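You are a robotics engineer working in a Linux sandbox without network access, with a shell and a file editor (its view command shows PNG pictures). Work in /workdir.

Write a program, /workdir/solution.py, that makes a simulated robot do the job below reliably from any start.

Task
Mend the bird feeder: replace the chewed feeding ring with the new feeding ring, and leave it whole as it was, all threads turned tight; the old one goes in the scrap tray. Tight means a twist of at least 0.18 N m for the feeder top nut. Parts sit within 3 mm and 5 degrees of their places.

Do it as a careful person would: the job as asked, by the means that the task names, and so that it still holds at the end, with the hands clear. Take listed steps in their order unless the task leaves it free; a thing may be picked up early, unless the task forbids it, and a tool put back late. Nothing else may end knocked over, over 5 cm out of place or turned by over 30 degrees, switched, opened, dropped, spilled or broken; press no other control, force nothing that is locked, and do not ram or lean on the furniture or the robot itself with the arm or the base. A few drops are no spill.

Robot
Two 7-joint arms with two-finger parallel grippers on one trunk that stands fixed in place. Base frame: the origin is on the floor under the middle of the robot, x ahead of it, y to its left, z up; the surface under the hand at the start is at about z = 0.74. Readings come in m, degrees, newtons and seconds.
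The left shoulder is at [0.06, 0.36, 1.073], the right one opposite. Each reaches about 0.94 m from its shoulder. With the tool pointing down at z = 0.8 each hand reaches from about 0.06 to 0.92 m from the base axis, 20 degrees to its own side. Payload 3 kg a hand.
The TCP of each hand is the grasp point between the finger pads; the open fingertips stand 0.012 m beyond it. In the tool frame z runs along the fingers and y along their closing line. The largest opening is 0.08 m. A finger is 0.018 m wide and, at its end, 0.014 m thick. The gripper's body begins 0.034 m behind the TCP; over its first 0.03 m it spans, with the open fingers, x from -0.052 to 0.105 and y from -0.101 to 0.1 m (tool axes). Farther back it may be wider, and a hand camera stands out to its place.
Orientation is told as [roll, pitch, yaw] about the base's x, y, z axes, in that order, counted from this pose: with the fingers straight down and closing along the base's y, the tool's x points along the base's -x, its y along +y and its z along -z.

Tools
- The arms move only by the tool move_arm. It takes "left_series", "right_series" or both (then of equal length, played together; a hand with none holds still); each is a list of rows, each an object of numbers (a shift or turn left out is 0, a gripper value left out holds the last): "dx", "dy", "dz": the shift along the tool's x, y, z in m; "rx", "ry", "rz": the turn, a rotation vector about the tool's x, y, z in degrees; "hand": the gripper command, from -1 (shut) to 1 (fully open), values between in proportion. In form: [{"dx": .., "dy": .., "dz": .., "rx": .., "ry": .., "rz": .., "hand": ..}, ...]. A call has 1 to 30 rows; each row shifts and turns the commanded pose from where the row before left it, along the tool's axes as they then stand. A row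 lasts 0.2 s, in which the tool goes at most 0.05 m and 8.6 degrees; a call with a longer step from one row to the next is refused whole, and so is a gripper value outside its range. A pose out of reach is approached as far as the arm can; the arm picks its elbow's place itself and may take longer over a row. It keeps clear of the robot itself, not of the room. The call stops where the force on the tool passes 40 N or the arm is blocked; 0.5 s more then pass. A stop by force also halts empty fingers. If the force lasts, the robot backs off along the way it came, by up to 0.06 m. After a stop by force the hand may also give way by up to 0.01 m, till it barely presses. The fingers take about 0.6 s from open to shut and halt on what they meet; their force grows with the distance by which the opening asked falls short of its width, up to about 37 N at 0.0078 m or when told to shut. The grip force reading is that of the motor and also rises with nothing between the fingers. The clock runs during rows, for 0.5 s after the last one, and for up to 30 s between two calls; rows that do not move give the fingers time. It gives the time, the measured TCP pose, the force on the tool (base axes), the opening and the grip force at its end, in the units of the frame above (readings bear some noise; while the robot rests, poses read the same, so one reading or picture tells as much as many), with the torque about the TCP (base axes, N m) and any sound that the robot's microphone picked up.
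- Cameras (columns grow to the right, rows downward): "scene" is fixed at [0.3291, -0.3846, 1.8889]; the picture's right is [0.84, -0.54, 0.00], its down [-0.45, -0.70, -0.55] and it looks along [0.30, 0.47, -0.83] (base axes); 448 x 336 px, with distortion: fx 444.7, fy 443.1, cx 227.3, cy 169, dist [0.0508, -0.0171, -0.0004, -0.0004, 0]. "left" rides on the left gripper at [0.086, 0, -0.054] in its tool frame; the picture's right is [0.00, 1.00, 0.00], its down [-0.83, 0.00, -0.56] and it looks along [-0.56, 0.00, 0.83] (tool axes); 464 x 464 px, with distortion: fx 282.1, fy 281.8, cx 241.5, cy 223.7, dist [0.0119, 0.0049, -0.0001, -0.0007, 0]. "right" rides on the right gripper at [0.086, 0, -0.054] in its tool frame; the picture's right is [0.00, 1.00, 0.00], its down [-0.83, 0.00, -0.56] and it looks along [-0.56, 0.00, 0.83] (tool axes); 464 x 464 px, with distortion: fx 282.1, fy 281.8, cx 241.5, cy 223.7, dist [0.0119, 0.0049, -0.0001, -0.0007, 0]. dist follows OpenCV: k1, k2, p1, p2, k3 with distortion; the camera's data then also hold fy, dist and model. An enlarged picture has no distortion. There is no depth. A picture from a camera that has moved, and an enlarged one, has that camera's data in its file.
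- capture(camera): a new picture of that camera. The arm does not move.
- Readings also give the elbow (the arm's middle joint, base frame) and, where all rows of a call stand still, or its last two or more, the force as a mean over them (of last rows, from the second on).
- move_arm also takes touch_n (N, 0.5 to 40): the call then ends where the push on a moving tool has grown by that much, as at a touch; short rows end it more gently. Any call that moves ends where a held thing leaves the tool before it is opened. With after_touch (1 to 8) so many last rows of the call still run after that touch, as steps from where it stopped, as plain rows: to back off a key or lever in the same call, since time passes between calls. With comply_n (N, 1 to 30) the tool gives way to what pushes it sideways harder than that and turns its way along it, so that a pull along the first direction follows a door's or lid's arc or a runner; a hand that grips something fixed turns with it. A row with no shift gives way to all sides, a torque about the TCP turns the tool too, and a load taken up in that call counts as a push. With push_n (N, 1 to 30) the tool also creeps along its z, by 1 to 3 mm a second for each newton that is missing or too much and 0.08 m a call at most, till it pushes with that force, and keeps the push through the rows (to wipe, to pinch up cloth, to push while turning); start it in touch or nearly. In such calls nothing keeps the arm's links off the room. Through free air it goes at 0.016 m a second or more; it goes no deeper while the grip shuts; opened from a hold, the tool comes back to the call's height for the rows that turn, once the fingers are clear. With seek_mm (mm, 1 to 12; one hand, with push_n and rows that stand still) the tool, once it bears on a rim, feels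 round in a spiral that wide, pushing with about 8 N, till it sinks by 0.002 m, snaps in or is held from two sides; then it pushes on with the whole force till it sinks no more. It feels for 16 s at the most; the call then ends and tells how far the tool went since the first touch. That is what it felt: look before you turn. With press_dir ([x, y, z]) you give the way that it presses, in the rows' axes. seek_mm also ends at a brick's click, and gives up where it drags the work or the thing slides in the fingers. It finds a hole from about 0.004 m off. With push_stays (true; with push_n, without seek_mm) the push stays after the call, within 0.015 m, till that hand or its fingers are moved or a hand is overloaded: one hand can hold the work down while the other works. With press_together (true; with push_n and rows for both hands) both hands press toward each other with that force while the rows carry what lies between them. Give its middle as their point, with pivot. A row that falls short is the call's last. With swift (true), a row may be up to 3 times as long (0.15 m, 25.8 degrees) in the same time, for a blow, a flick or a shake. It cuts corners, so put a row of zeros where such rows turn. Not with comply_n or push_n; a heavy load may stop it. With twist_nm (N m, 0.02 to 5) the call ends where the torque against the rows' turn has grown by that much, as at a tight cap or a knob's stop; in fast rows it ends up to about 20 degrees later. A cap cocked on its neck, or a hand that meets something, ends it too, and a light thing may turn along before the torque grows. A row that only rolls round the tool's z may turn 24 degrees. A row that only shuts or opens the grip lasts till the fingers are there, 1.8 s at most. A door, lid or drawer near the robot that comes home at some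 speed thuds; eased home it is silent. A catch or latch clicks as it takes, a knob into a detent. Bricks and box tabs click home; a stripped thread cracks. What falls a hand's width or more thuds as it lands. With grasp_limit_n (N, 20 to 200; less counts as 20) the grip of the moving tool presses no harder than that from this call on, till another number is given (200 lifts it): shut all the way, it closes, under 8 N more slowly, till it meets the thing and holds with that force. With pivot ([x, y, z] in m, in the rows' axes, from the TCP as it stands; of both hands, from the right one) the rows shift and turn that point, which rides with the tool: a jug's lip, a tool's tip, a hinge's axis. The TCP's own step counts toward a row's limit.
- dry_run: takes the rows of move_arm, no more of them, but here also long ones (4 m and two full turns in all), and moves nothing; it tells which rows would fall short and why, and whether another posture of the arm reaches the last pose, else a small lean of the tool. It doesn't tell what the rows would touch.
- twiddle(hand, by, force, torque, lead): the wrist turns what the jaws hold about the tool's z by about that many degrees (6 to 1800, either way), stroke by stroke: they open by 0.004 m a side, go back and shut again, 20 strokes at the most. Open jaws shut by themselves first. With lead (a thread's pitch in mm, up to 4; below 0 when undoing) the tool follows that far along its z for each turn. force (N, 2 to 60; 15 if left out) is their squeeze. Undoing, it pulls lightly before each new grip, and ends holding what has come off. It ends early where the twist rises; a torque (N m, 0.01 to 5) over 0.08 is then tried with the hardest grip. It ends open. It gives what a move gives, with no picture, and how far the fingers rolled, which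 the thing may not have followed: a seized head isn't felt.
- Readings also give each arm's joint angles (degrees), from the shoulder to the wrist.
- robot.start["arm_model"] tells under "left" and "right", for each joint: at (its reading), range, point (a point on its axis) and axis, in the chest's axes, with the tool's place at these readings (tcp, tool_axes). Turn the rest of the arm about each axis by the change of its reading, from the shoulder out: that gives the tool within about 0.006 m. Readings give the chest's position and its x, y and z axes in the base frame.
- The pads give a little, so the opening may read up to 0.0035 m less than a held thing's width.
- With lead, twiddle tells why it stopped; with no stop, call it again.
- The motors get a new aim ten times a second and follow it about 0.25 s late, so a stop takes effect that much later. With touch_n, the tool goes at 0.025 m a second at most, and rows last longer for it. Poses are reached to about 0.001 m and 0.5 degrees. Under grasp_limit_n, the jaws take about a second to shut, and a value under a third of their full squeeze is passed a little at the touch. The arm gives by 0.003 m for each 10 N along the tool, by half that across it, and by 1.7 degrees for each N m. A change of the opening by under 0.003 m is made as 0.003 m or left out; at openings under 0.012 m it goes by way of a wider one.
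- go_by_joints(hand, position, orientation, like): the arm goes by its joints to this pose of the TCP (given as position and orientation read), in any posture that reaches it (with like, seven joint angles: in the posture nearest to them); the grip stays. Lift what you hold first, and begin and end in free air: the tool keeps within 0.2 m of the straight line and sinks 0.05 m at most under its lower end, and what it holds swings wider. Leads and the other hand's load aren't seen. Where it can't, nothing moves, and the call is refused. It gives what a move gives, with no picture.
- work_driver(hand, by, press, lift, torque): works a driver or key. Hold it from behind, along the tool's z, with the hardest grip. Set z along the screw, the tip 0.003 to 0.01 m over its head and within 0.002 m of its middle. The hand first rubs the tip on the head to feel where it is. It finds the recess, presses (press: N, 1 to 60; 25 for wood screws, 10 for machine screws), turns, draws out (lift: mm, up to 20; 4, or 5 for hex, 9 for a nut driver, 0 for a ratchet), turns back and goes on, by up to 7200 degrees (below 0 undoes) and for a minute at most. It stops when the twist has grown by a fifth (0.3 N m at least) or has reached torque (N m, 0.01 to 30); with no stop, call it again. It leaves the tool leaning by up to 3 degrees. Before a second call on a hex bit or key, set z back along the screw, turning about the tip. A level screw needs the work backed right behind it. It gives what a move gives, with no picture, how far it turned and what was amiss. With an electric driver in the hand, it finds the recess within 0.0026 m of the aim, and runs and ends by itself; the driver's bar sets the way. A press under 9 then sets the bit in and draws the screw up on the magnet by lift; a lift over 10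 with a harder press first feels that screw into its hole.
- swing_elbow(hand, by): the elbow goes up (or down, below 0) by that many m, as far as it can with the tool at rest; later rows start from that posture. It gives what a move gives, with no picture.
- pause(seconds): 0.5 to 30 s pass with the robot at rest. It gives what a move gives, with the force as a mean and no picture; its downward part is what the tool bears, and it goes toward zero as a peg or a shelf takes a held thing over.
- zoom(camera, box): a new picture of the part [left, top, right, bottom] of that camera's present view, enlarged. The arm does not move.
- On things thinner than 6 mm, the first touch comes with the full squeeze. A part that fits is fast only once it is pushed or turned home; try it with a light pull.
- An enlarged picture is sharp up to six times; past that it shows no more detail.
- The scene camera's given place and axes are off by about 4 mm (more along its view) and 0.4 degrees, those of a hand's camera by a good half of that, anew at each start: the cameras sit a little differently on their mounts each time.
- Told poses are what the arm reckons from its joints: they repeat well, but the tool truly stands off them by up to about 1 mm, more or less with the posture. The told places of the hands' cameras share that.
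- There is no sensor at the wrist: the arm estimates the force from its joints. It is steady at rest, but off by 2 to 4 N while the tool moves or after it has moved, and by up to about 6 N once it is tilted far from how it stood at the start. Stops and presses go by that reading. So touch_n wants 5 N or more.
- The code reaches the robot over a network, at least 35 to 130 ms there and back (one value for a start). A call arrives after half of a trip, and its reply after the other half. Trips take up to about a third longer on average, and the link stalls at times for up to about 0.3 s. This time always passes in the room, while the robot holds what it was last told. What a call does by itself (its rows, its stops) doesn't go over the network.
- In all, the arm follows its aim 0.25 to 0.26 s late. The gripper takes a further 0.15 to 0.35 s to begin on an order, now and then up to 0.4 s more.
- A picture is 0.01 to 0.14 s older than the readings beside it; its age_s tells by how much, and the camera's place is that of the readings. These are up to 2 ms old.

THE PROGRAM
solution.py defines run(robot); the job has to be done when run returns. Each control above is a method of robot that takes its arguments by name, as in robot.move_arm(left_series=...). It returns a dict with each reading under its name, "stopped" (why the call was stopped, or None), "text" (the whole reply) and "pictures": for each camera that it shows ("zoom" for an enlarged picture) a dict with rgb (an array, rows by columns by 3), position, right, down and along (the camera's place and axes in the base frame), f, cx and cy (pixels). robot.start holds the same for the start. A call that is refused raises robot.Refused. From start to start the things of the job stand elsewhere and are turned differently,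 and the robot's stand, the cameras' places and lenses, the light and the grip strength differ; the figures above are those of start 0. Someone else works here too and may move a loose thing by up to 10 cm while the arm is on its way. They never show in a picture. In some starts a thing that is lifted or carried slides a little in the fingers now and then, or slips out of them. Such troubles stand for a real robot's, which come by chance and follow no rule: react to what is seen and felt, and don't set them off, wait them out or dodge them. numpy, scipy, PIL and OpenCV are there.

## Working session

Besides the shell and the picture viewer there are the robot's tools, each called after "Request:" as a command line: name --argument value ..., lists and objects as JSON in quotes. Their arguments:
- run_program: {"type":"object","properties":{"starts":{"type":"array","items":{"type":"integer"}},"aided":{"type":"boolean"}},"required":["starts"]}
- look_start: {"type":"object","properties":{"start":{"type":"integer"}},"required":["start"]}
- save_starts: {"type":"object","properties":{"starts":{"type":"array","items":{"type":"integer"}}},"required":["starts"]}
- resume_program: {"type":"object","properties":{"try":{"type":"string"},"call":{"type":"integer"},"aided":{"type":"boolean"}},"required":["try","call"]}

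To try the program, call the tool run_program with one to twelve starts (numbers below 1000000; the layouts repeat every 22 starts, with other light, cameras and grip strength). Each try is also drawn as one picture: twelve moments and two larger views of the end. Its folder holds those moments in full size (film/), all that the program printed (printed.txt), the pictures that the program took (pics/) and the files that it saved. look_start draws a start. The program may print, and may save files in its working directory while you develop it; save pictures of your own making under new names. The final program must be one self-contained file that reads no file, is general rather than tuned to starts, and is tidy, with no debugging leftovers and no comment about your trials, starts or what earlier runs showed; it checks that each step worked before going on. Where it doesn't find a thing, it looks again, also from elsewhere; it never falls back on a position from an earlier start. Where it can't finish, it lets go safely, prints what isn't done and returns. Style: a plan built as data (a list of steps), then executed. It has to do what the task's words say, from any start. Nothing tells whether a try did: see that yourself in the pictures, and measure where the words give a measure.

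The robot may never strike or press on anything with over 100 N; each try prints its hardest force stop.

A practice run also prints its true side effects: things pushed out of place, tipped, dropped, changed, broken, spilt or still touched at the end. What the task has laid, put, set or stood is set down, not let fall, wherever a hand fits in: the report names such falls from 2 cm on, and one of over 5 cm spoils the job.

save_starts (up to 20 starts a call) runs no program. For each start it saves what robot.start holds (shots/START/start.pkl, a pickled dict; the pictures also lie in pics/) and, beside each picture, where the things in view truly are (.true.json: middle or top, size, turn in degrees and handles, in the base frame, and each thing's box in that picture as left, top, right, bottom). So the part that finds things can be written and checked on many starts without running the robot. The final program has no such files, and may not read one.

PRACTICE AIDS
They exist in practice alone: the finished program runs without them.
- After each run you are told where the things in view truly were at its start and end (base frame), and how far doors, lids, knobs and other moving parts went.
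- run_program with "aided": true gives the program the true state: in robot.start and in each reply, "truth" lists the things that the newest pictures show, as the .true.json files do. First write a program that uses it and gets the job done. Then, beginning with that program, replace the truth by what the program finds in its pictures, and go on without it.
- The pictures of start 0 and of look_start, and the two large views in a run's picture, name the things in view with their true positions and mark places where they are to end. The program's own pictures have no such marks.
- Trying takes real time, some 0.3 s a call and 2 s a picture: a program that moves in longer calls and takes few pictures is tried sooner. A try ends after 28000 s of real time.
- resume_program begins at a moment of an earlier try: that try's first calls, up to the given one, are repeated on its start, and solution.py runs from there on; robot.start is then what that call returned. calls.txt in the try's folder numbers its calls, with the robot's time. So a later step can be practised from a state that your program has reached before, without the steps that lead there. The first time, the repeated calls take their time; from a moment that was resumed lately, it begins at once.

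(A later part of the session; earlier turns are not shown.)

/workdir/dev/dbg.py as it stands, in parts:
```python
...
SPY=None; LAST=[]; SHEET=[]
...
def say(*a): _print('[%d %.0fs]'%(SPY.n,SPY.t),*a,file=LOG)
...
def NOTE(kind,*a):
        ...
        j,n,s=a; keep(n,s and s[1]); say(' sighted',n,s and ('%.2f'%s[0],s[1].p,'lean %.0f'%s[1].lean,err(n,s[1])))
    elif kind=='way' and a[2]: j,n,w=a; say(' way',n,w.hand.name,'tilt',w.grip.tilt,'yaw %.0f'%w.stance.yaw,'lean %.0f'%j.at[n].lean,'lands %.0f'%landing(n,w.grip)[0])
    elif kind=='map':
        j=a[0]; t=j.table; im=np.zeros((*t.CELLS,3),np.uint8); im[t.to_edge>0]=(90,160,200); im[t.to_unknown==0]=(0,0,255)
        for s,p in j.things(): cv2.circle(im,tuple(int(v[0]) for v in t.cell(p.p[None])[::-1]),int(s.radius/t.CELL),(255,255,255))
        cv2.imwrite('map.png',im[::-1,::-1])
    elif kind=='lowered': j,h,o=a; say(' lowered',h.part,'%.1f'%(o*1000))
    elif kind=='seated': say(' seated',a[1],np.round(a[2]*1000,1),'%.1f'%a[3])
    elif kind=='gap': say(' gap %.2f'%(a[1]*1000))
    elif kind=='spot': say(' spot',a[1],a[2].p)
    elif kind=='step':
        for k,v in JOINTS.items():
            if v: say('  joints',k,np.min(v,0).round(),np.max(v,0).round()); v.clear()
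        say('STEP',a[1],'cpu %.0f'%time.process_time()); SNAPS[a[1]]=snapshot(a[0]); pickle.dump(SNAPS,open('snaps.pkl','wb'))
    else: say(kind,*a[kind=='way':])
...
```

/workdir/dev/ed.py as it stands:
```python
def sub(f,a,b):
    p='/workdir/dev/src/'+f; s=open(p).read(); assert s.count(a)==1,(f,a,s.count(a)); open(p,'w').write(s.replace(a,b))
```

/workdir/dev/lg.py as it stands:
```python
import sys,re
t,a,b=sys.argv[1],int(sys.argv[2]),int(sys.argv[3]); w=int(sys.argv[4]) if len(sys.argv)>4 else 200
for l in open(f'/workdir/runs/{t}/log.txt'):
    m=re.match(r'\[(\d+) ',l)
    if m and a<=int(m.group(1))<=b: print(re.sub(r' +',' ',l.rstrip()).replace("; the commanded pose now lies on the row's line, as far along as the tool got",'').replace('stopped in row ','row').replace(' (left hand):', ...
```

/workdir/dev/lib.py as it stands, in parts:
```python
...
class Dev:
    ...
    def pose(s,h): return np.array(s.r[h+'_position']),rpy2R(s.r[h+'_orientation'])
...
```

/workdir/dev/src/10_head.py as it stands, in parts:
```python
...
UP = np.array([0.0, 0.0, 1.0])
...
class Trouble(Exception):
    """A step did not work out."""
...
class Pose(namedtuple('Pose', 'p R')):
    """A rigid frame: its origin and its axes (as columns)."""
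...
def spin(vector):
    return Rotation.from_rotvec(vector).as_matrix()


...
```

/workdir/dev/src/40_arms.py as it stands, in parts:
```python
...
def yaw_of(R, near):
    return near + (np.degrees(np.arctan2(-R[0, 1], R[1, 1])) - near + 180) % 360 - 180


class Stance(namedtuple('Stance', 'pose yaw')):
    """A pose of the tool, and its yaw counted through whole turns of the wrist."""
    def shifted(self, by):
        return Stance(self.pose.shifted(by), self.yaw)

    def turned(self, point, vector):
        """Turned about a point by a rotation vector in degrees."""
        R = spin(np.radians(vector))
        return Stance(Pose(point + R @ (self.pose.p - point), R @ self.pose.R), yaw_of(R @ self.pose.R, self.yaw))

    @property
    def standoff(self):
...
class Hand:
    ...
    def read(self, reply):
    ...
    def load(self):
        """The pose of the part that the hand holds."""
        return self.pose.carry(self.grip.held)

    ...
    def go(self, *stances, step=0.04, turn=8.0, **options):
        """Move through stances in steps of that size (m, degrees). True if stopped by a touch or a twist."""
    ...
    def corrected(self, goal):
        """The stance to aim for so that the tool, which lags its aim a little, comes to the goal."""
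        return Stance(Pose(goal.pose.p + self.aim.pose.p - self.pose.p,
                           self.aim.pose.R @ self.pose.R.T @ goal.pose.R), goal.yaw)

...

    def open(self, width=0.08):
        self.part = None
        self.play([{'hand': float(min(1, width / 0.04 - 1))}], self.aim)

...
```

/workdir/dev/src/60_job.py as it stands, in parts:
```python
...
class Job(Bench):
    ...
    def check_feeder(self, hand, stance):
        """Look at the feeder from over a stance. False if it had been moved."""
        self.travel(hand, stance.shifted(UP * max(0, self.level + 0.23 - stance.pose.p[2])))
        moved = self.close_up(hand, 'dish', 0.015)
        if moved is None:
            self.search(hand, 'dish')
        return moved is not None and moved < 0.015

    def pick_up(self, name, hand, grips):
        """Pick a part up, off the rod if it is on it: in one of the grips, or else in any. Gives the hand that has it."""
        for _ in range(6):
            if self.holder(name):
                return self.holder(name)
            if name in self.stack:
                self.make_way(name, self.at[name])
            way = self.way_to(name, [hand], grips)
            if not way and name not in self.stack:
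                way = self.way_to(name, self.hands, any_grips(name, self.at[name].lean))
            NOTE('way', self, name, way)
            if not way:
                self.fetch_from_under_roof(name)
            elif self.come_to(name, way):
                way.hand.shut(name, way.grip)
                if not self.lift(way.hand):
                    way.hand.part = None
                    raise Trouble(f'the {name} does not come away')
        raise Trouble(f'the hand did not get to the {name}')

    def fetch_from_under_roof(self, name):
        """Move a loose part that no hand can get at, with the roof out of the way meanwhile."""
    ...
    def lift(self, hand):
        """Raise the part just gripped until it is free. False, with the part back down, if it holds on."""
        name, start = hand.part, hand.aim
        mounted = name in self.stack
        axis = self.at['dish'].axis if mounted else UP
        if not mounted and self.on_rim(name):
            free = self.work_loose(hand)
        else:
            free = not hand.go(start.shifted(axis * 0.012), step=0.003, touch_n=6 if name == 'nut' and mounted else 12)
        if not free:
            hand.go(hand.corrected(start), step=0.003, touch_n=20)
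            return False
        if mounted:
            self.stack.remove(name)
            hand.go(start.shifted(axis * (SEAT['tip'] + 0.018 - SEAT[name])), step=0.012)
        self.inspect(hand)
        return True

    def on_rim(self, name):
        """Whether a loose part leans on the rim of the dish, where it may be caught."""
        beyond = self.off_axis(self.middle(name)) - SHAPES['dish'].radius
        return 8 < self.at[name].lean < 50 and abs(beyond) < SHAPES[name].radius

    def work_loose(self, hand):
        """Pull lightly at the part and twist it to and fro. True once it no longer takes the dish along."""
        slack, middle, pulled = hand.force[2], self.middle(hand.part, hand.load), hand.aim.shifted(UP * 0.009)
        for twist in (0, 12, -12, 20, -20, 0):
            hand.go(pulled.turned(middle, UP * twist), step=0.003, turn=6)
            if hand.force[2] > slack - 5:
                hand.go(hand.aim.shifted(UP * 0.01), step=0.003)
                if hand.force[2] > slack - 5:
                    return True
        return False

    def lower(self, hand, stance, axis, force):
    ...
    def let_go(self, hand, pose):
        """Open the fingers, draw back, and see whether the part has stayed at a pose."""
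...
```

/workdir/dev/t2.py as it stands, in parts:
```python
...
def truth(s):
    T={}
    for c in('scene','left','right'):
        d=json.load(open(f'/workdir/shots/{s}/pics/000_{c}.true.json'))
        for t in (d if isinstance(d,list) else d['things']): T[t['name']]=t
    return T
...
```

```bash
cd /workdir/dev; cat ed.py; python - <<'E'
from ed import sub
sub('40_arms.py','''    def open(self, width=0.08):''','''    def wait(self, seconds):
        self.read(self.robot.pause(seconds=seconds))

    def open(self, width=0.08):''')
sub('60_job.py','''        """Pick a part up, off the rod if it is on it: in one of the grips, or else in any. Gives the hand that has it."""
        for _ in range(6):''','''        """Pick a part up, from the table or off the rod: in one of the grips, else in any. Gives the hand with it."""
        for _ in range(24 if self.on_rim(name) else 6):''')
sub('60_job.py','''                if not self.lift(way.hand):
                    way.hand.part = None
                    raise Trouble(f'the {name} does not come away')
''','''                if not self.lift(way.hand):
                    self.let_go(way.hand, self.at[name])
                    self.check_feeder(way.hand, way.hand.aim)
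                    if not self.on_rim(name):
                        raise Trouble(f'the {name} does not come away')
''')
sub('60_job.py','''        if not mounted and self.on_rim(name):
            free = self.work_loose(hand)''','''        if self.on_rim(name):
            free = self.ease_off_rim(hand)''')
sub('60_job.py','''            hand.go(hand.corrected(start), step=0.003, touch_n=20)
            return False''','''            hand.go(start, step=0.003, touch_n=14)
            return False''')
sub('60_job.py','''    def work_loose(self, hand):
        """Pull lightly at the part and twist it to and fro. True once it no longer takes the dish along."""
        slack, middle, pulled = hand.force[2], self.middle(hand.part, hand.load), hand.aim.shifted(UP * 0.009)
        for twist in (0, 12, -12, 20, -20, 0):
            hand.go(pulled.turned(middle, UP * twist), step=0.003, turn=6)
            if hand.force[2] > slack - 5:
                hand.go(hand.aim.shifted(UP * 0.01), step=0.003)
                if hand.force[2] > slack - 5:
                    return True
        return False
''','''    def ease_off_rim(self, hand):
        """Draw the part up. True if it was free; if it takes the dish along, the dish's weight is left to work on it.

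        The part creeps in the fingers meanwhile, so it then needs a new grip in any case.
        """
        slack, start, axis, free = hand.force[2], hand.aim, hand.load.axis, True
        for rise in (0.008, 0.013, 0.018):
            hand.go(start.shifted(axis * rise), step=0.003)
            for _ in range(4):
                NOTE('pull', self, hand, rise, slack)
                if hand.force[2] > slack - 5:
                    break
                free = False
                hand.wait(5)
        return free
''')
sub('40_arms.py','''    def turned(self, point, vector):
        """Turned about a point by a rotation vector in degrees."""
        R = spin(np.radians(vector))
        return Stance(Pose(point + R @ (self.pose.p - point), R @ self.pose.R), yaw_of(R @ self.pose.R, self.yaw))

''','')
s=open('dbg.py').read()
s=s.replace("    elif kind=='gap':","""    elif kind=='pull':
        j,h,rise,slack=a; d,r=SPY.truth.get('bird feeder dish'),SPY.truth.get('new feeding ring')
        say('  pull %.0f'%(rise*1000),'slack',slack,'F',h.force,'w',h.opening,*((r['centre'],r['tilt'],d['centre'],d['tilt'],d['yaw']) if d and r else ()))
    elif kind=='gap':""")
open('dbg.py','w').write(s)
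E
grep -n "turned(" src/*.py; ./build.sh dev
```

```text
def sub(f,a,b):
    p='/workdir/dev/src/'+f; s=open(p).read(); assert s.count(a)==1,(f,a,s.count(a)); open(p,'w').write(s.replace(a,b))
```

Request:
run_program --starts '[48,49,53,58]' --aided true

```text
start 48: the program ran to its end; ended at 914 s after 470 calls; force stops 0; side effects: none; picture: runs/049_start48/film.png
truly, at the start (base frame, m): bird feeder dish middle [0.62, 0.288, 0.821], turned -168.0 degrees; new feeding ring middle [0.645, 0.223, 0.77], turned -121.0 degrees; seed tube middle [0.62, 0.288, 0.816], turned -168.0 degrees; feeder roof middle [0.62, 0.288, 0.868], turned -168.0 degrees; feeder top nut middle [0.62, 0.288, 0.902], turned -168.0 degrees; chewed feeding ring middle [0.62, 0.288, 0.766], turned -168.0 degrees; feeder scrap top [0.65, -0.33, 0.744], turned -90.0 degrees; scrap tray middle [0.65, -0.33, 0.755], turned -90.0 degrees; bird feeder leaflet middle [0.867, 0.076, 0.873], turned -95.0 degrees
truly, at the end (base frame, m): bird feeder dish middle [0.622, 0.282, 0.821], turned -169.0 degrees; new feeding ring middle [0.621, 0.281, 0.766], turned 13.0 degrees; seed tube middle [0.621, 0.281, 0.816], turned -161.0 degrees; feeder roof middle [0.622, 0.282, 0.868], turned -175.0 degrees; feeder top nut middle [0.622, 0.282, 0.902], turned 179.0 degrees; chewed feeding ring middle [0.649, -0.33, 0.762], turned -170.0 degrees; feeder scrap top [0.65, -0.33, 0.744], turned -90.0 degrees
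[87] Trouble: the nut slipped out of the fingers.
[470] The feeder is mended and the chewed ring is in the scrap tray.

start 49: the program ran to its end; ended at 872 s after 467 calls; force stops 0; side effects: none; picture: runs/049_start49/film.png
truly, at the start (base frame, m): bird feeder dish middle [0.591, 0.268, 0.823], turned -111.0 degrees; new feeding ring middle [0.586, 0.361, 0.766], turned -100.0 degrees; seed tube middle [0.591, 0.269, 0.818], turned -110.0 degrees; feeder roof middle [0.591, 0.268, 0.87], turned -110.0 degrees; feeder top nut middle [0.591, 0.266, 0.904], turned -111.0 degrees; chewed feeding ring middle [0.59, 0.27, 0.768], turned -110.0 degrees; feeder scrap top [0.65, -0.18, 0.744], turned -90.0 degrees; scrap tray middle [0.65, -0.18, 0.755], turned -90.0 degrees; bird feeder leaflet middle [0.862, 0.041, 0.873], turned -85.0 degrees
truly, at the end (base frame, m): bird feeder dish middle [0.601, 0.264, 0.821], turned -120.0 degrees; new feeding ring middle [0.6, 0.264, 0.766], turned -145.0 degrees; seed tube middle [0.6, 0.264, 0.816], turned -127.0 degrees; tube collar middle [0.601, 0.264, 0.859], turned -119.0 degrees; feeder roof middle [0.601, 0.264, 0.868], turned -114.0 degrees; feeder top nut middle [0.601, 0.264, 0.902], turned -3.0 degrees; chewed feeding ring middle [0.65, -0.178, 0.762], turned -110.0 degrees; feeder scrap top [0.65, -0.18, 0.744], turned -90.0 degrees
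[467] The feeder is mended and the chewed ring is in the scrap tray.

start 53: the program ran to its end; ended at 1231 s after 565 calls; force stops 0; side effects: feeder tube on the floor; picture: runs/049_start53/film.png
truly, at the start (base frame, m): bird feeder dish middle [0.704, 0.186, 0.822], turned -69.0 degrees; new feeding ring middle [0.679, 0.276, 0.766], turned -91.0 degrees; seed tube middle [0.704, 0.186, 0.817], turned -68.0 degrees; feeder roof middle [0.705, 0.185, 0.869], turned -68.0 degrees; feeder top nut middle [0.705, 0.185, 0.903], turned -69.0 degrees; chewed feeding ring middle [0.704, 0.186, 0.767], turned -68.0 degrees; feeder scrap top [0.75, -0.13, 0.744], turned -90.0 degrees
truly, at the end (base frame, m): bird feeder dish middle [0.71, 0.175, 0.821], turned -44.0 degrees; new feeding ring middle [0.71, 0.175, 0.766], turned -158.0 degrees; seed tube middle [0.57, -0.1, 0.027], turned -93.0 degrees; tube collar middle [0.52, 0.251, 0.749], turned -91.0 degrees; feeder roof middle [0.581, -0.01, 0.762], turned -45.0 degrees; feeder top nut middle [0.52, 0.17, 0.752], turned 9.0 degrees; chewed feeding ring middle [0.522, -0.17, 0.758], turned -71.0 degrees; feeder scrap top [0.75, -0.13, 0.744], turned -90.0 degrees
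[153] Trouble: the new ring slipped out of the fingers.
[282] Trouble: the tube slipped out of the fingers.
[362] Trouble: the tube is nowhere to be seen.
[441] Trouble: the tube is nowhere to be seen.
[486] Trouble: the tube is nowhere to be seen.
[564] Trouble: the tube is nowhere to be seen.
[565] Not done: put the tube on; put the collar on; put the roof on; screw the nut on tight; put the chewed ring in the scrap tray; check the feeder.

start 58: the program ran to its end; ended at 818 s after 443 calls; force stops 0; side effects: none; picture: runs/049_start58/film.png
truly, at the start (base frame, m): bird feeder dish middle [0.637, 0.378, 0.822], turned -73.0 degrees; new feeding ring middle [0.619, 0.47, 0.766], turned -64.0 degrees; seed tube middle [0.637, 0.378, 0.817], turned -73.0 degrees; feeder roof middle [0.637, 0.377, 0.869], turned -71.0 degrees; feeder top nut middle [0.637, 0.377, 0.903], turned -73.0 degrees; chewed feeding ring middle [0.637, 0.379, 0.767], turned -73.0 degrees; feeder scrap top [0.65, -0.08, 0.744], turned -90.0 degrees; scrap tray middle [0.65, -0.08, 0.755], turned -90.0 degrees
truly, at the end (base frame, m): bird feeder dish middle [0.652, 0.363, 0.821], turned -74.0 degrees; new feeding ring middle [0.653, 0.362, 0.766], turned -133.0 degrees; seed tube middle [0.653, 0.362, 0.816], turned -70.0 degrees; tube collar middle [0.653, 0.362, 0.859], turned -74.0 degrees; feeder roof middle [0.652, 0.362, 0.868], turned -72.0 degrees; feeder top nut middle [0.652, 0.363, 0.902], turned 14.0 degrees; chewed feeding ring middle [0.648, -0.078, 0.762], turned -176.0 degrees; feeder scrap top [0.65, -0.08, 0.744], turned -90.0 degrees; rack end middle [0.454, -0.8, 0.8], turned -90.0 degrees
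[72] Trouble: the fingers did not get the nut.
[443] The feeder is mended and the chewed ring is in the scrap tray.
```

```bash
cd /workdir/runs; for t in 049_start48 049_start49 049_start53 049_start58; do echo == $t; sed -n '/STEP get the new ring/,/STEP take the tube/p' $t/log.txt | grep -v "joints" | sed 's/  */ /g' | cut -c1-170 | awk '!/pull/ || (NR%1==0)' | head -90; done | cut -c1-150 | grep -v " mv " | head -230
```

```text
== 049_start48
[226 483s] STEP get the new ring ready cpu 83
[234 499s] exam new ring left cam [ 2.8 -0.8 2.7] [0.6441 0.2427 0.7646] axis [ 0.2315 -0.4128 0.8809] lean 28.2 [('28', 0.69, 0.82), ('171', 0.22, 0.
[234 499s] way new ring left tilt 0 yaw -19 lean 28 lands 0
[236 513s] seen new ring [0.6442 0.2429 0.7645] lean 28.1 0.87/0.95 err [-0.6 -0.5 0.4] tilt 28 yaw -2.0
[240 520s] pull 8 slack -0.6 F [-0.8 0.5 -2.2] w 0.0571 [0.651, 0.233, 0.787] 28 [0.62, 0.287, 0.821] 0 -168.0
[241 521s] pull 13 slack -0.6 F [-0.2 -1.9 -1.1] w 0.0571 [0.652, 0.23, 0.791] 28 [0.62, 0.287, 0.821] 0 -168.0
[242 523s] pull 18 slack -0.6 F [-0.4 -1.7 -1.4] w 0.0571 [0.653, 0.228, 0.795] 28 [0.62, 0.287, 0.821] 0 -168.0
[243 523s] held new ring off [0.8 0.4 0.1] tilt 0.3 0.85/0.90 err [0. 0.2 0.8] tilt 28 yaw -2.0
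[243 523s] spot new ring [0.62 0.45 0.7406]
[245 528s] held new ring off [ 0.2 -0.5 -0.3] tilt 0.3 0.72/0.91 err [-0.3 -0.5 -0. ] tilt 0 yaw 14.0
[247 532s] lowered new ring -0.2
[251 535s] seen new ring [0.6205 0.4499 0.7401] lean 0.1 0.89/0.83 err [ 0.5 -0.1 0.1] tilt 0 yaw 13.0
[251 535s] STEP take the tube off cpu 93
== 049_start49
[139 234s] STEP get the new ring ready cpu 24
[147 248s] exam new ring left cam [ 0.4 -0.2 -0.4] [0.5931 0.3537 0.7515] axis [-0.1011 0.3771 0.9206] lean 23.0 [('23', 0.9, 0.88), ('157', 0.79, 0.7
[147 248s] way new ring left tilt 0 yaw 47 lean 23 lands 0
[149 257s] seen new ring [0.5933 0.3539 0.7513] lean 23.0 0.87/0.78 err [0.4 0.7 0.9] tilt 23 yaw -102.0
[153 264s] pull 8 slack 3.0 F [-2.2 2. -5.9] w 0.0549 [0.591, 0.362, 0.771] 22 [0.589, 0.267, 0.824] 3 -114.0
[154 269s] pull 8 slack 3.0 F [-0.9 2.2 -6. ] w 0.0549 [0.591, 0.361, 0.771] 22 [0.589, 0.267, 0.824] 2 -115.0
[155 275s] pull 8 slack 3.0 F [-2.7 3.1 -3. ] w 0.0549 [0.591, 0.361, 0.771] 22 [0.589, 0.267, 0.824] 2 -115.0
[156 280s] pull 8 slack 3.0 F [ 0.3 0.9 -4.5] w 0.0549 [0.591, 0.361, 0.771] 22 [0.588, 0.267, 0.824] 2 -115.0
[158 287s] pull 13 slack 3.0 F [-1.2 1. -6.2] w 0.0549 [0.589, 0.364, 0.777] 21 [0.586, 0.267, 0.827] 5 -115.0
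[159 293s] pull 13 slack 3.0 F [ 1.4 1.6 -5.4] w 0.0549 [0.589, 0.361, 0.772] 22 [0.585, 0.266, 0.825] 3 -116.0
[160 298s] pull 13 slack 3.0 F [-1.5 1.3 -5.9] w 0.0549 [0.589, 0.361, 0.773] 22 [0.586, 0.266, 0.825] 3 -116.0
[161 304s] pull 13 slack 3.0 F [ 0.5 2.7 -6. ] w 0.0549 [0.589, 0.361, 0.773] 23 [0.586, 0.266, 0.825] 3 -116.0
[163 310s] pull 18 slack 3.0 F [-0.9 1.5 -5.5] w 0.0549 [0.589, 0.363, 0.777] 21 [0.586, 0.267, 0.826] 4 -116.0
[164 316s] pull 18 slack 3.0 F [ 0. 1.8 -4.5] w 0.0549 [0.589, 0.363, 0.777] 22 [0.586, 0.267, 0.826] 4 -116.0
[165 322s] pull 18 slack 3.0 F [-1.8 2.7 -2.9] w 0.0549 [0.589, 0.363, 0.777] 22 [0.586, 0.267, 0.826] 4 -116.0
[166 327s] pull 18 slack 3.0 F [-1.2 1.1 -3.8] w 0.0549 [0.589, 0.363, 0.777] 22 [0.586, 0.266, 0.826] 4 -117.0
[172 339s] seen new ring [0.5943 0.3497 0.7519] lean 25.0 0.85/0.74 err [ 0.1 -0.1 0.2] tilt 25 yaw -106.0
[174 341s] seen dish [0.5878 0.2651 0.7428] lean 1.9 0.62/0.64 err [1.3 0.4 1.3] tilt 1 yaw -117.0
[174 341s] way new ring left tilt 0 yaw 47 lean 25 lands 0
[176 343s] seen new ring [0.594 0.3496 0.7518] lean 25.1 0.87/0.78 err [-0.3 -0.1 0.1] tilt 25 yaw -106.0
[180 350s] pull 8 slack 2.8 F [ 0.4 2.1 -4.8] w 0.0549 [0.592, 0.36, 0.771] 24 [0.591, 0.264, 0.824] 2 -115.0
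[181 356s] pull 8 slack 2.8 F [ 0.4 2. -5. ] w 0.0549 [0.593, 0.36, 0.771] 24 [0.591, 0.265, 0.824] 2 -116.0
[182 361s] pull 8 slack 2.8 F [-3.1 1.2 -3. ] w 0.0549 [0.593, 0.36, 0.771] 25 [0.591, 0.265, 0.824] 2 -116.0
[183 367s] pull 8 slack 2.8 F [-2.9 2.7 -2.9] w 0.0549 [0.594, 0.361, 0.771] 25 [0.592, 0.265, 0.824] 2 -116.0
[185 374s] pull 13 slack 2.8 F [ 0.5 2.3 -4.7] w 0.0549 [0.592, 0.364, 0.777] 24 [0.592, 0.266, 0.826] 4 -115.0
[186 379s] pull 13 slack 2.8 F [-0.8 5.8 -4.8] w 0.0546 [0.593, 0.364, 0.776] 25 [0.591, 0.266, 0.825] 3 -117.0
[187 385s] pull 13 slack 2.8 F [-2.3 1.3 -4.9] w 0.0546 [0.593, 0.362, 0.777] 25 [0.592, 0.266, 0.824] 3 -115.0
[188 390s] pull 13 slack 2.8 F [-2.1 1.1 -4.9] w 0.0546 [0.593, 0.362, 0.776] 25 [0.592, 0.266, 0.824] 2 -115.0
[190 397s] pull 18 slack 2.8 F [-1.8 -0.4 -6.5] w 0.0546 [0.592, 0.365, 0.781] 25 [0.594, 0.267, 0.826] 4 -114.0
[191 402s] pull 18 slack 2.8 F [-1.9 0.1 -6.4] w 0.0546 [0.592, 0.365, 0.781] 25 [0.594, 0.267, 0.826] 4 -114.0
[192 408s] pull 18 slack 2.8 F [-1.9 0.7 -6.4] w 0.0546 [0.592, 0.365, 0.781] 25 [0.595, 0.268, 0.825] 4 -114.0
[193 414s] pull 18 slack 2.8 F [-1.9 1. -6.3] w 0.0546 [0.592, 0.365, 0.781] 24 [0.595, 0.268, 0.825] 3 -114.0
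[199 426s] seen new ring None None 0.29/0.74 
[200 426s] sighted new ring ('0.66', array([0.6002, 0.3599, 0.7518]), 'lean 23', 'err [ 1.1 -1.2 -1.6] tilt 30 yaw -106.0')
[208 444s] exam new ring left cam [ 0.4 -0.2 -0.4] [0.5992 0.3588 0.7547] axis [0.0171 0.4989 0.8665] lean 29.9 [('30', 0.88, 0.88), ('150', 0.79, 0.7
[210 451s] seen dish [0.5967 0.2697 0.7408] lean 0.8 0.64/0.61 err [0. 0.7 0.4] tilt 0 yaw -113.0
[210 451s] way new ring left tilt 0 yaw 34 lean 30 lands 0
[212 455s] seen new ring [0.5995 0.3588 0.7542] lean 29.8 0.89/0.83 err [-0.3 -0.2 -0.1] tilt 30 yaw -106.0
[216 461s] pull 8 slack 3.7 F [-0.7 1.7 2.1] w 0.057 [0.6, 0.371, 0.777] 30 [0.596, 0.268, 0.821] 0 -113.0
[217 463s] pull 13 slack 3.7 F [-1. 3.2 2.1] w 0.057 [0.6, 0.373, 0.781] 30 [0.596, 0.268, 0.821] 0 -113.0
[218 464s] pull 18 slack 3.7 F [-0.3 1.5 1.8] w 0.057 [0.6, 0.376, 0.786] 30 [0.596, 0.268, 0.821] 0 -113.0
[219 464s] held new ring off [ 0. -0.6 -0. ] tilt 0.7 0.78/0.87 err [ 0. -0.1 -0.2] tilt 30 yaw -106.0
[219 464s] spot new ring [0.6 0.45 0.7406]
[221 467s] held new ring off [0.8 0.5 0.3] tilt 0.1 0.71/0.90 err [ 1. -0.3 0.5] tilt 0 yaw -138.0
[223 471s] lowered new ring -0.4
[227 474s] seen new ring [0.6001 0.4506 0.7404] lean 0.3 0.90/0.81 err [-0. 0.6 0.4] tilt 0 yaw -139.0
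[227 474s] STEP take the tube off cpu 42
== 049_start53
[125 220s] STEP get the new ring ready cpu 23
[133 235s] exam new ring left cam [-1. 1.7 1.4] [0.614 0.2313 0.7591] axis [-0.4973 -0.0317 0.867 ] lean 29.9 [('30', 0.74, 0.78), ('149', 0.69, 0.69)
[133 235s] way new ring left tilt 0 yaw 14 lean 30 lands 0
[135 247s] seen new ring [0.6139 0.2316 0.7588] lean 29.6 0.76/0.85 err [ 0. -0.1 1.5] tilt 30 yaw -81.0
[139 254s] pull 8 slack 0.7 F [ -0.2 -1.2 -10.9] w 0.0549 [0.602, 0.231, 0.777] 29 [0.667, 0.172, 0.822] 1 -39.0
[140 259s] pull 8 slack 0.7 F [ -1.4 -0.4 -10. ] w 0.0549 [0.602, 0.231, 0.777] 29 [0.667, 0.171, 0.823] 1 -39.0
[141 265s] pull 8 slack 0.7 F [-2.1 -0.2 -9.4] w 0.0549 [0.602, 0.231, 0.778] 29 [0.667, 0.171, 0.823] 1 -38.0
[142 270s] pull 8 slack 0.7 F [-2.8 -0.3 -9. ] w 0.0549 [0.602, 0.231, 0.778] 29 [0.667, 0.171, 0.822] 1 -38.0
[144 278s] pull 13 slack 0.7 F [ 0.3 -0.2 -9.6] w 0.0552 [0.6, 0.231, 0.784] 28 [0.667, 0.171, 0.825] 3 -39.0
[145 283s] pull 13 slack 0.7 F [-0.3 0.1 -8.7] w 0.0552 [0.599, 0.231, 0.785] 27 [0.666, 0.171, 0.826] 4 -38.0
[146 289s] pull 13 slack 0.7 F [-0.6 0.3 -8.1] w 0.0552 [0.599, 0.231, 0.785] 27 [0.666, 0.171, 0.826] 4 -38.0
[147 294s] pull 13 slack 0.7 F [-1.4 -0.5 -8. ] w 0.0552 [0.599, 0.231, 0.785] 27 [0.666, 0.17, 0.826] 4 -38.0
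[149 301s] pull 18 slack 0.7 F [-1.9 -0.5 -7.6] w 0.0552 [0.596, 0.231, 0.789] 26 [0.665, 0.17, 0.827] 5 -37.0
[150 307s] pull 18 slack 0.7 F [-2.1 0.2 -5.2] w 0.0549 [0.598, 0.231, 0.787] 29 [0.67, 0.174, 0.826] 4 -35.0
[151 312s] pull 18 slack 0.7 F [-2.7 -1.1 -5.6] w 0.0546 [0.603, 0.232, 0.785] 29 [0.675, 0.176, 0.825] 3 -35.0
[152 318s] pull 18 slack 0.7 F [-5.7 0.4 -2.6] w 0.0552 [0.606, 0.233, 0.785] 34 [0.679, 0.18, 0.824] 2 -34.0
[153 320s] Trouble: the new ring slipped out of the fingers.
[156 324s] sighted new ring ('0.60', array([0.6808, 0.2525, 0.769 ]), 'lean 90', 'err [ 51.8 12.4 -12.1] tilt 33 yaw -87.0')
[176 380s] sighted new ring ('0.81', array([0.644 , 0.2547, 0.7515]), 'lean 23', 'err [-0. -0.5 1.1] tilt 23 yaw -98.0')
[184 397s] exam new ring left cam [-1. 1.7 1.4] [0.6442 0.255 0.7523] axis [-0.2749 0.27 0.9228] lean 22.7 [('23', 0.86, 0.88), ('157', 0.75, 0.72)] e
[193 422s] exam new ring left cam [-1. 1.7 1.4] [0.6442 0.255 0.7521] axis [-0.2742 0.269 0.9233] lean 22.6 [('23', 0.82, 0.88), ('157', 0.73, 0.72)] 
[193 422s] way new ring left tilt 0 yaw 61 lean 23 lands 0
[195 431s] seen new ring [0.6439 0.2551 0.752 ] lean 22.6 0.84/0.83 err [-0.1 -0. 1.6] tilt 23 yaw -98.0
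[199 438s] pull 8 slack 0.6 F [ 1.1 -0.6 -0.3] w 0.0564 [0.637, 0.262, 0.774] 23 [0.71, 0.175, 0.821] 0 -44.0
[200 439s] pull 13 slack 0.6 F [ 1. -0.3 -0.3] w 0.0564 [0.637, 0.263, 0.779] 23 [0.71, 0.175, 0.821] 0 -44.0
[201 440s] pull 18 slack 0.6 F [ 1.9 -0.2 -0.2] w 0.0564 [0.635, 0.265, 0.784] 23 [0.71, 0.175, 0.821] 0 -44.0
[202 440s] held new ring off [ 0.7 0.4 -0.5] tilt 0.2 0.83/0.64 0.83/0.64 err [-0.4 0. 0.8] tilt 23 yaw -98.0
[202 440s] spot new ring [0.66 0.35 0.7418]
[204 444s] held new ring off [ 0.1 -0.4 -0.3] tilt 0.2 0.76/0.90 err [ 0.2 -0.2 1.5] tilt 0 yaw -157.0
[206 449s] lowered new ring -0.7
[210 452s] seen new ring [0.6611 0.3501 0.7411] lean 0.2 0.92/0.83 err [0. 0.1 1.1] tilt 0 yaw -157.0
[210 452s] STEP take the tube off cpu 60
== 049_start58
[155 276s] STEP get the new ring ready cpu 24
[164 291s] sighted new ring ('0.82', array([0.6683, 0.4595, 0.7541]), 'lean 23', 'err [ 1.5 0.2 -4.2] tilt 25 yaw -91.0')
[173 318s] exam new ring left cam [ 0.3 2.3 -1. ] [0.6664 0.4587 0.7597] axis [-0.1985 0.3746 0.9057] lean 25.1 [('25', 0.8, 0.9), ('155', 0.69, 0.78)
[173 318s] way new ring left tilt 0 yaw 47 lean 25 lands 0
[175 327s] seen new ring [0.6665 0.4588 0.7597] lean 25.1 0.88/0.75 err [-0.1 0.5 1. ] tilt 25 yaw -91.0
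[179 335s] pull 8 slack 2.5 F [0.9 0. 1.7] w 0.0569 [0.658, 0.466, 0.784] 28 [0.655, 0.371, 0.821] 0 -74.0
[180 336s] pull 13 slack 2.5 F [ 1.1 -1.6 1.7] w 0.0569 [0.658, 0.468, 0.789] 28 [0.655, 0.371, 0.821] 0 -74.0
[181 338s] pull 18 slack 2.5 F [ 0.9 -1.2 -0.8] w 0.0569 [0.656, 0.47, 0.793] 28 [0.655, 0.371, 0.821] 0 -74.0
[182 338s] held new ring off [-4.2 -0.4 0.2] tilt 3.0 0.61/0.85 0.49/0.88 0.54/0.77 err [ 0.9 0.3 -0.4] tilt 28 yaw -91.0
[182 338s] spot new ring [0.66 0.55 0.7407]
[184 342s] held new ring off [-0.9 0.6 0.2] tilt 2.1 0.75/0.83 0.54/0.89 err [ 0.9 0.5 -0. ] tilt 2 yaw -134.0
[186 346s] lowered new ring -0.6
[190 350s] seen new ring [0.6602 0.55 0.7402] lean 0.1 0.91/0.86 err [0.2 1. 0.2] tilt 0 yaw -134.0
[190 350s] STEP take the tube off cpu 39
```

```bash
cd /workdir/dev; python lg.py 049_start53 268 300 240
```

```text
[269 554s] mv l [0.7088 0.1782 0.7941] yaw 110 d [-0. -0.2 0.1] F [0.4 0.4 1.7] T [0.45 0.06 0.02] w 0.0546 {'touch_n': 9}
[270 556s] mv l [0.7092 0.1784 0.7857] yaw 110 d [0.4 0. 9. ] F [0.6 0.7 3. ] T [0.42 0.04 0.01] w 0.0546 {'touch_n': 7} row8 TOUCH
[270 556s] lowered new ring -0.2
[274 560s] seen new ring [0.7092 0.1745 0.7491] lean 0.4 0.89/0.90 err [-0.8 -0.4 1.1] tilt 0 yaw -158.0
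[274 560s] seated new ring [ 0. -0.6 -1.2] 0.0
[274 560s] joints left [-22. 26. 5. 102. 77. 48. 29.] [ -7. 48. 15. 115. 91. 65. 50.]
[274 560s] STEP put the tube on cpu 71
[274 560s] way tube left tilt 65 yaw 80 lean 0 lands 0
[276 563s] seen tube [0.5597 0.1113 0.7416] lean 0.1 0.86/1.00 err [-0.2 0.4 1.6] tilt 0 yaw -73.0
[278 567s] mv l [0.5604 0.1142 0.8046] yaw 80 d [-0.3 -0.2 -0.3] F [1.3 1.4 1.6] T [ 0.28 -0.12 0.22] w 0.0801 {'touch_n': 9}
[280 571s] mv l [0.5612 0.1145 0.816 ] yaw 80 d [ 0.5 0.1 -0.9] F [1.3 1.8 1.1] T [ 0.31 -0.08 0.14] w 0.0468 {'touch_n': 12}
[281 571s] held tube off [ 0.5 0.7 -0.6] tilt 0.2 0.85/1.00 err [0.2 0.6 1.4] tilt 0 yaw -72.0
[282 573s] mv l [0.5607 0.1142 0.9298] yaw 80 d [-147.9 -63.9 -60.3] F [2.2 2.2 1.3] T [ 0.3 0.07 -0.06] w 0.0039 row4 the held thing left the tool;
[282 573s] Trouble: the tube slipped out of the fingers.
[285 576s] sighted tube None
[287 583s] sighted tube None
[289 588s] sighted tube None
[291 593s] sighted tube None
[293 597s] sighted tube None
[295 601s] sighted tube ('0.57', array([0.5508, 0.1324, 0.7663]), 'lean 90', 'err [ 18. 247.1 739.3] tilt 90 yaw -93.0')
[297 604s] sighted tube ('0.35', array([0.7167, 0.1707, 0.7787]), 'lean 0', 'err [146.8 270.7 791.7] tilt 90 yaw -93.0')
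[300 610s] sighted tube ('0.49', array([ 0.9786, -0.3762, 0.7419]), 'lean 0', 'err [ 408.6 -276.2 754.9] tilt 90 yaw -93.0')
```

View /workdir/runs/049_start53/film.png

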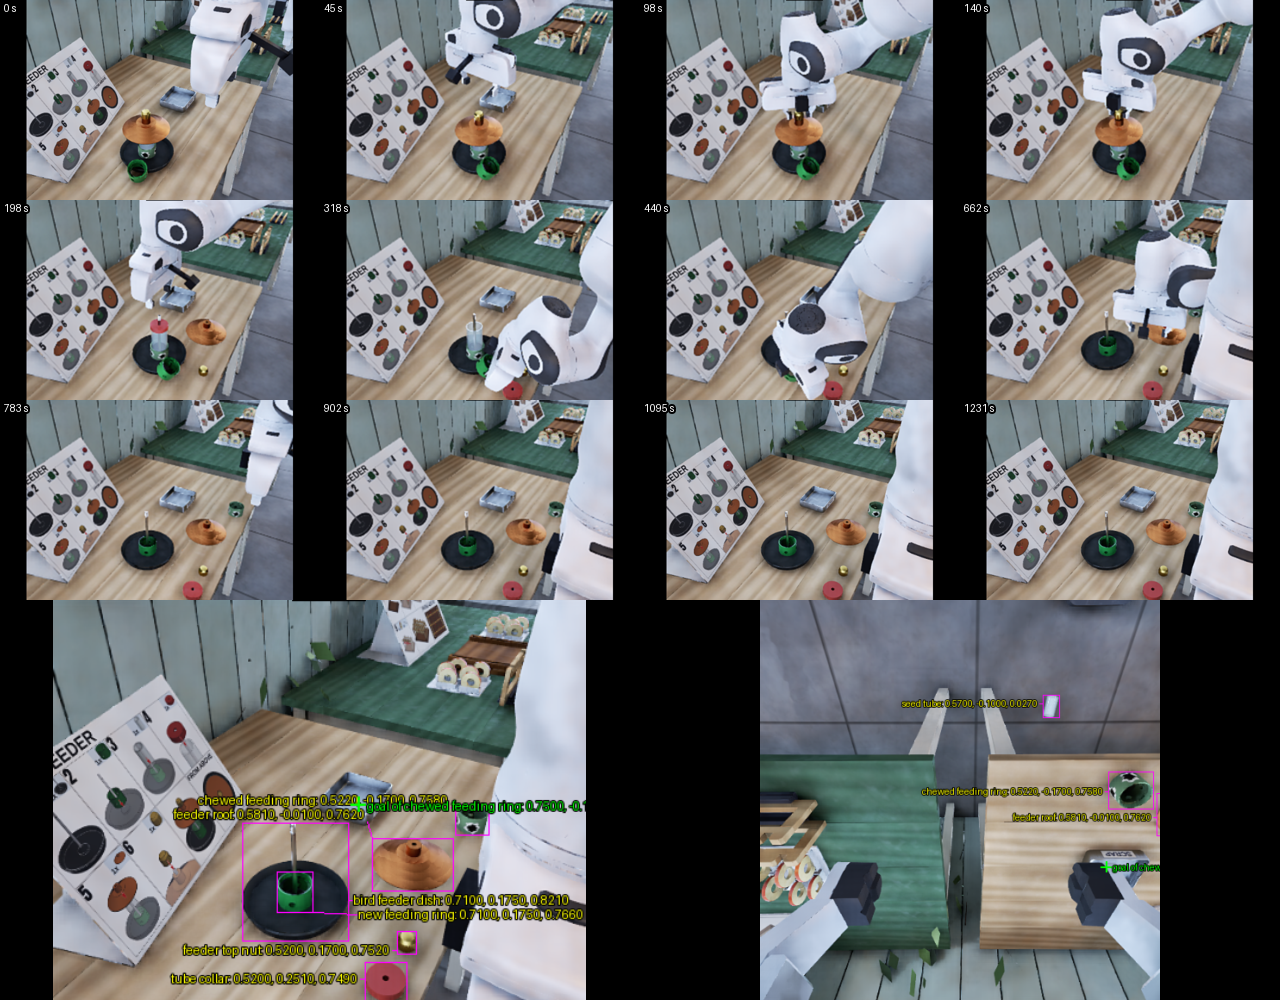

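```bash
cd /workdir/dev; ls ../runs/049_start53/pics | grep png | awk -F_ '$1>=315 && $1<=345' | tr '\n' ' '; python lg.py 049_start48 80 226 200 | grep -v " mv " | head -90; grep -h "slipped" ../runs/04[49]_*/log.txt | cut -c1-100
```

```text
317_zoom.png 319_zoom.png 324_zoom.png 328_left.png 331_left.png 333_left.png 335_left.png 337_left.png 339_left.png 341_left.png 344_right.png [86 163s] held nut off [ 0.7 0.1 -0.9] tilt 0.3 0.57/0.63 0.58/0.63 err [-0.5 -0.6 0.8] tilt 0 yaw 135.0
[86 163s] joints left [ 0. 11. -39. 122. -3. 40. -203.] [ 46. 21. 7. 124. 20. 49. 99.]
[86 163s] STEP put the nut aside cpu 20
[86 163s] spot nut [0.46 0.29 0.7406]
[87 165s] Trouble: the nut slipped out of the fingers.
[90 168s] sighted nut ('0.56', array([0.6141, 0.2792, 0.8917]), 'lean 0', 'err [ 211.1 -119.8 150.7] tilt 90 yaw -79.0')
[92 174s] sighted nut ('0.78', array([0.5781, 0.2121, 0.7541]), 'lean 89', 'err [ 169.2 -197.4 1.2] tilt 90 yaw -79.0')
[112 227s] sighted nut ('0.64', array([0.5641, 0.3511, 0.7542]), 'lean 90', 'err [169.3 -56.6 1.1] tilt 90 yaw -79.0 (stale)')
[122 256s] unwound left [ -9.3 -43.4 -8.6 157.2 -6.1 66.1 -13.1]
[133 282s] sighted nut ('0.69', array([0.6623, 0.3409, 0.754 ]), 'lean 90', 'err [257.3 -69.9 1. ] tilt 90 yaw -79.0 (stale)')
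[143 312s] sighted nut ('0.60', array([0.5575, 0.3348, 0.7621]), 'lean 90', 'err [166.5 -65.3 9.2] tilt 90 yaw -79.0 (stale)')
[163 363s] sighted nut ('0.61', array([0.3998, 0.3943, 0.7403]), 'lean 0', 'err [-3.2 -4.7 -0.7] tilt 90 yaw -79.0')
[165 370s] sighted nut ('0.55', array([0.3907, 0.3962, 0.7539]), 'lean 90', 'err [-0.9 0.9 0.9] tilt 90 yaw -79.0')
[173 388s] exam nut left cam [ 2.8 -0.8 2.7] [0.3908 0.3964 0.7544] axis [ 0.9853 0.1668 -0.037 ] lean 92.1 [('161', 0.25, 0.25), ('92', 0.51, 0.5), ('159', 0.33, 0.28), ('17', 0.37, 0.4), ('95', 0.21
[173 388s] way nut left tilt -25 yaw -170 lean 92 lands 12
[176 402s] seen nut [0.3916 0.3964 0.7544] lean 91.3 0.52/0.96 err [ 0.4 -0.6 1.1] tilt 90 yaw -79.0
[181 409s] held nut off [ 0.5 -0.6 0.2] tilt 1.1 0.44/0.71 err [ 0.5 -0.3 0.5] tilt 90 yaw -80.0
[181 409s] spot nut [0.46 0.29 0.7406]
[184 420s] held nut off [1.2 0.3 0.5] tilt 0.7 0.48/0.73 err [ 0.1 -0.3 1.5] tilt 11 yaw -167.0
[186 424s] lowered nut 1.6
[190 428s] seen nut [0.4576 0.2925 0.7404] lean 0.5 0.80/1.00 err [-0.5 -0.5 0.4] tilt 0 yaw -163.0
[190 428s] joints left [ -9. -56. -145. 112. -38. 29. -158.] [122. 52. 10. 166. 114. 76. 82.]
[190 428s] joints right [ 21. -65. -47. 62. -42. 15. -50.] [ 75. 60. 5. 156. 110. 84. 114.]
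[190 428s] STEP take the roof off cpu 79
[190 428s] way roof left tilt 0 yaw 0 lean 0 lands 0
[192 434s] seen dish [0.6209 0.2855 0.7415] lean 0.8 0.80/1.00 err [ 0.1 -0.7 1.1] tilt 0 yaw -168.0
[194 436s] seen roof [0.6201 0.2866 0.8474] lean 0.9 0.87/1.00 err [-0.1 -0.1 0.4] tilt 1 yaw -162.0
[200 445s] held roof off [ 0.3 0.2 -0.3] tilt 0.4 0.84/0.89 err [-0. -0. 0.4] tilt 1 yaw -162.0
[200 445s] spot roof [0.5 0.11 0.7406]
[202 449s] held roof off [ 0. -0.2 0. ] tilt 0.2 0.86/0.90 err [0.6 0.1 1.1] tilt 0 yaw -168.0
[204 453s] lowered roof -0.2
[208 457s] seen roof [0.5002 0.1101 0.7409] lean 0.3 0.90/1.00 err [0.3 0.2 0.9] tilt 0 yaw -167.0
[208 457s] joints left [ 18. 10. -13. 122. 1. 19. 2.] [ 32. 26. -1. 136. 8. 48. 29.]
[208 457s] STEP take the collar off cpu 81
[208 457s] way collar left tilt 0 yaw -0 lean 1 lands 0
[210 460s] seen dish [0.6188 0.2863 0.7416] lean 0.3 0.75/0.89 err [-1.2 -0.2 1.2] tilt 0 yaw -168.0
[212 462s] seen collar [0.6188 0.287 0.852 ] lean 0.6 0.93/0.93 err [-0.3 0.1 1. ] tilt 1 yaw -162.0
[218 471s] held collar off [ 0.5 -0.1 -0.2] tilt 1.0 0.88/1.00 err [0.4 0.5 0.7] tilt 1 yaw -162.0
[218 471s] spot collar [0.48 0.39 0.7406]
[220 475s] held collar off [-0.2 -0.5 0.2] tilt 0.3 0.90/1.00 err [-0.1 -0.4 0.7] tilt 1 yaw -162.0
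[222 479s] lowered collar -0.0
[226 483s] seen collar [0.4797 0.3907 0.7409] lean 0.2 0.96/0.98 err [-0.2 -0.3 0.9] tilt 0 yaw -162.0
[226 483s] joints left [ 8. 10. -16. 122. 3. 11. -17.] [ 18. 22. -8. 151. 17. 48. 5.]
[226 483s] STEP get the new ring ready cpu 83
[136 235s] Trouble: the new ring slipped out of the fingers.
[150 257s] Trouble: the tube slipped out of the fingers.
[151 265s] Trouble: the old ring slipped out of the fingers.
[277 520s] Trouble: the roof slipped out of the fingers.
[137 248s] Trouble: the tube slipped out of the fingers.
[193 331s] Trouble: the tube slipped out of the fingers.
[329 566s] Trouble: the old ring slipped out of the fingers.
[87 165s] Trouble: the nut slipped out of the fingers.
[153 320s] Trouble: the new ring slipped out of the fingers.
[282 573s] Trouble: the tube slipped out of the fingers.
```

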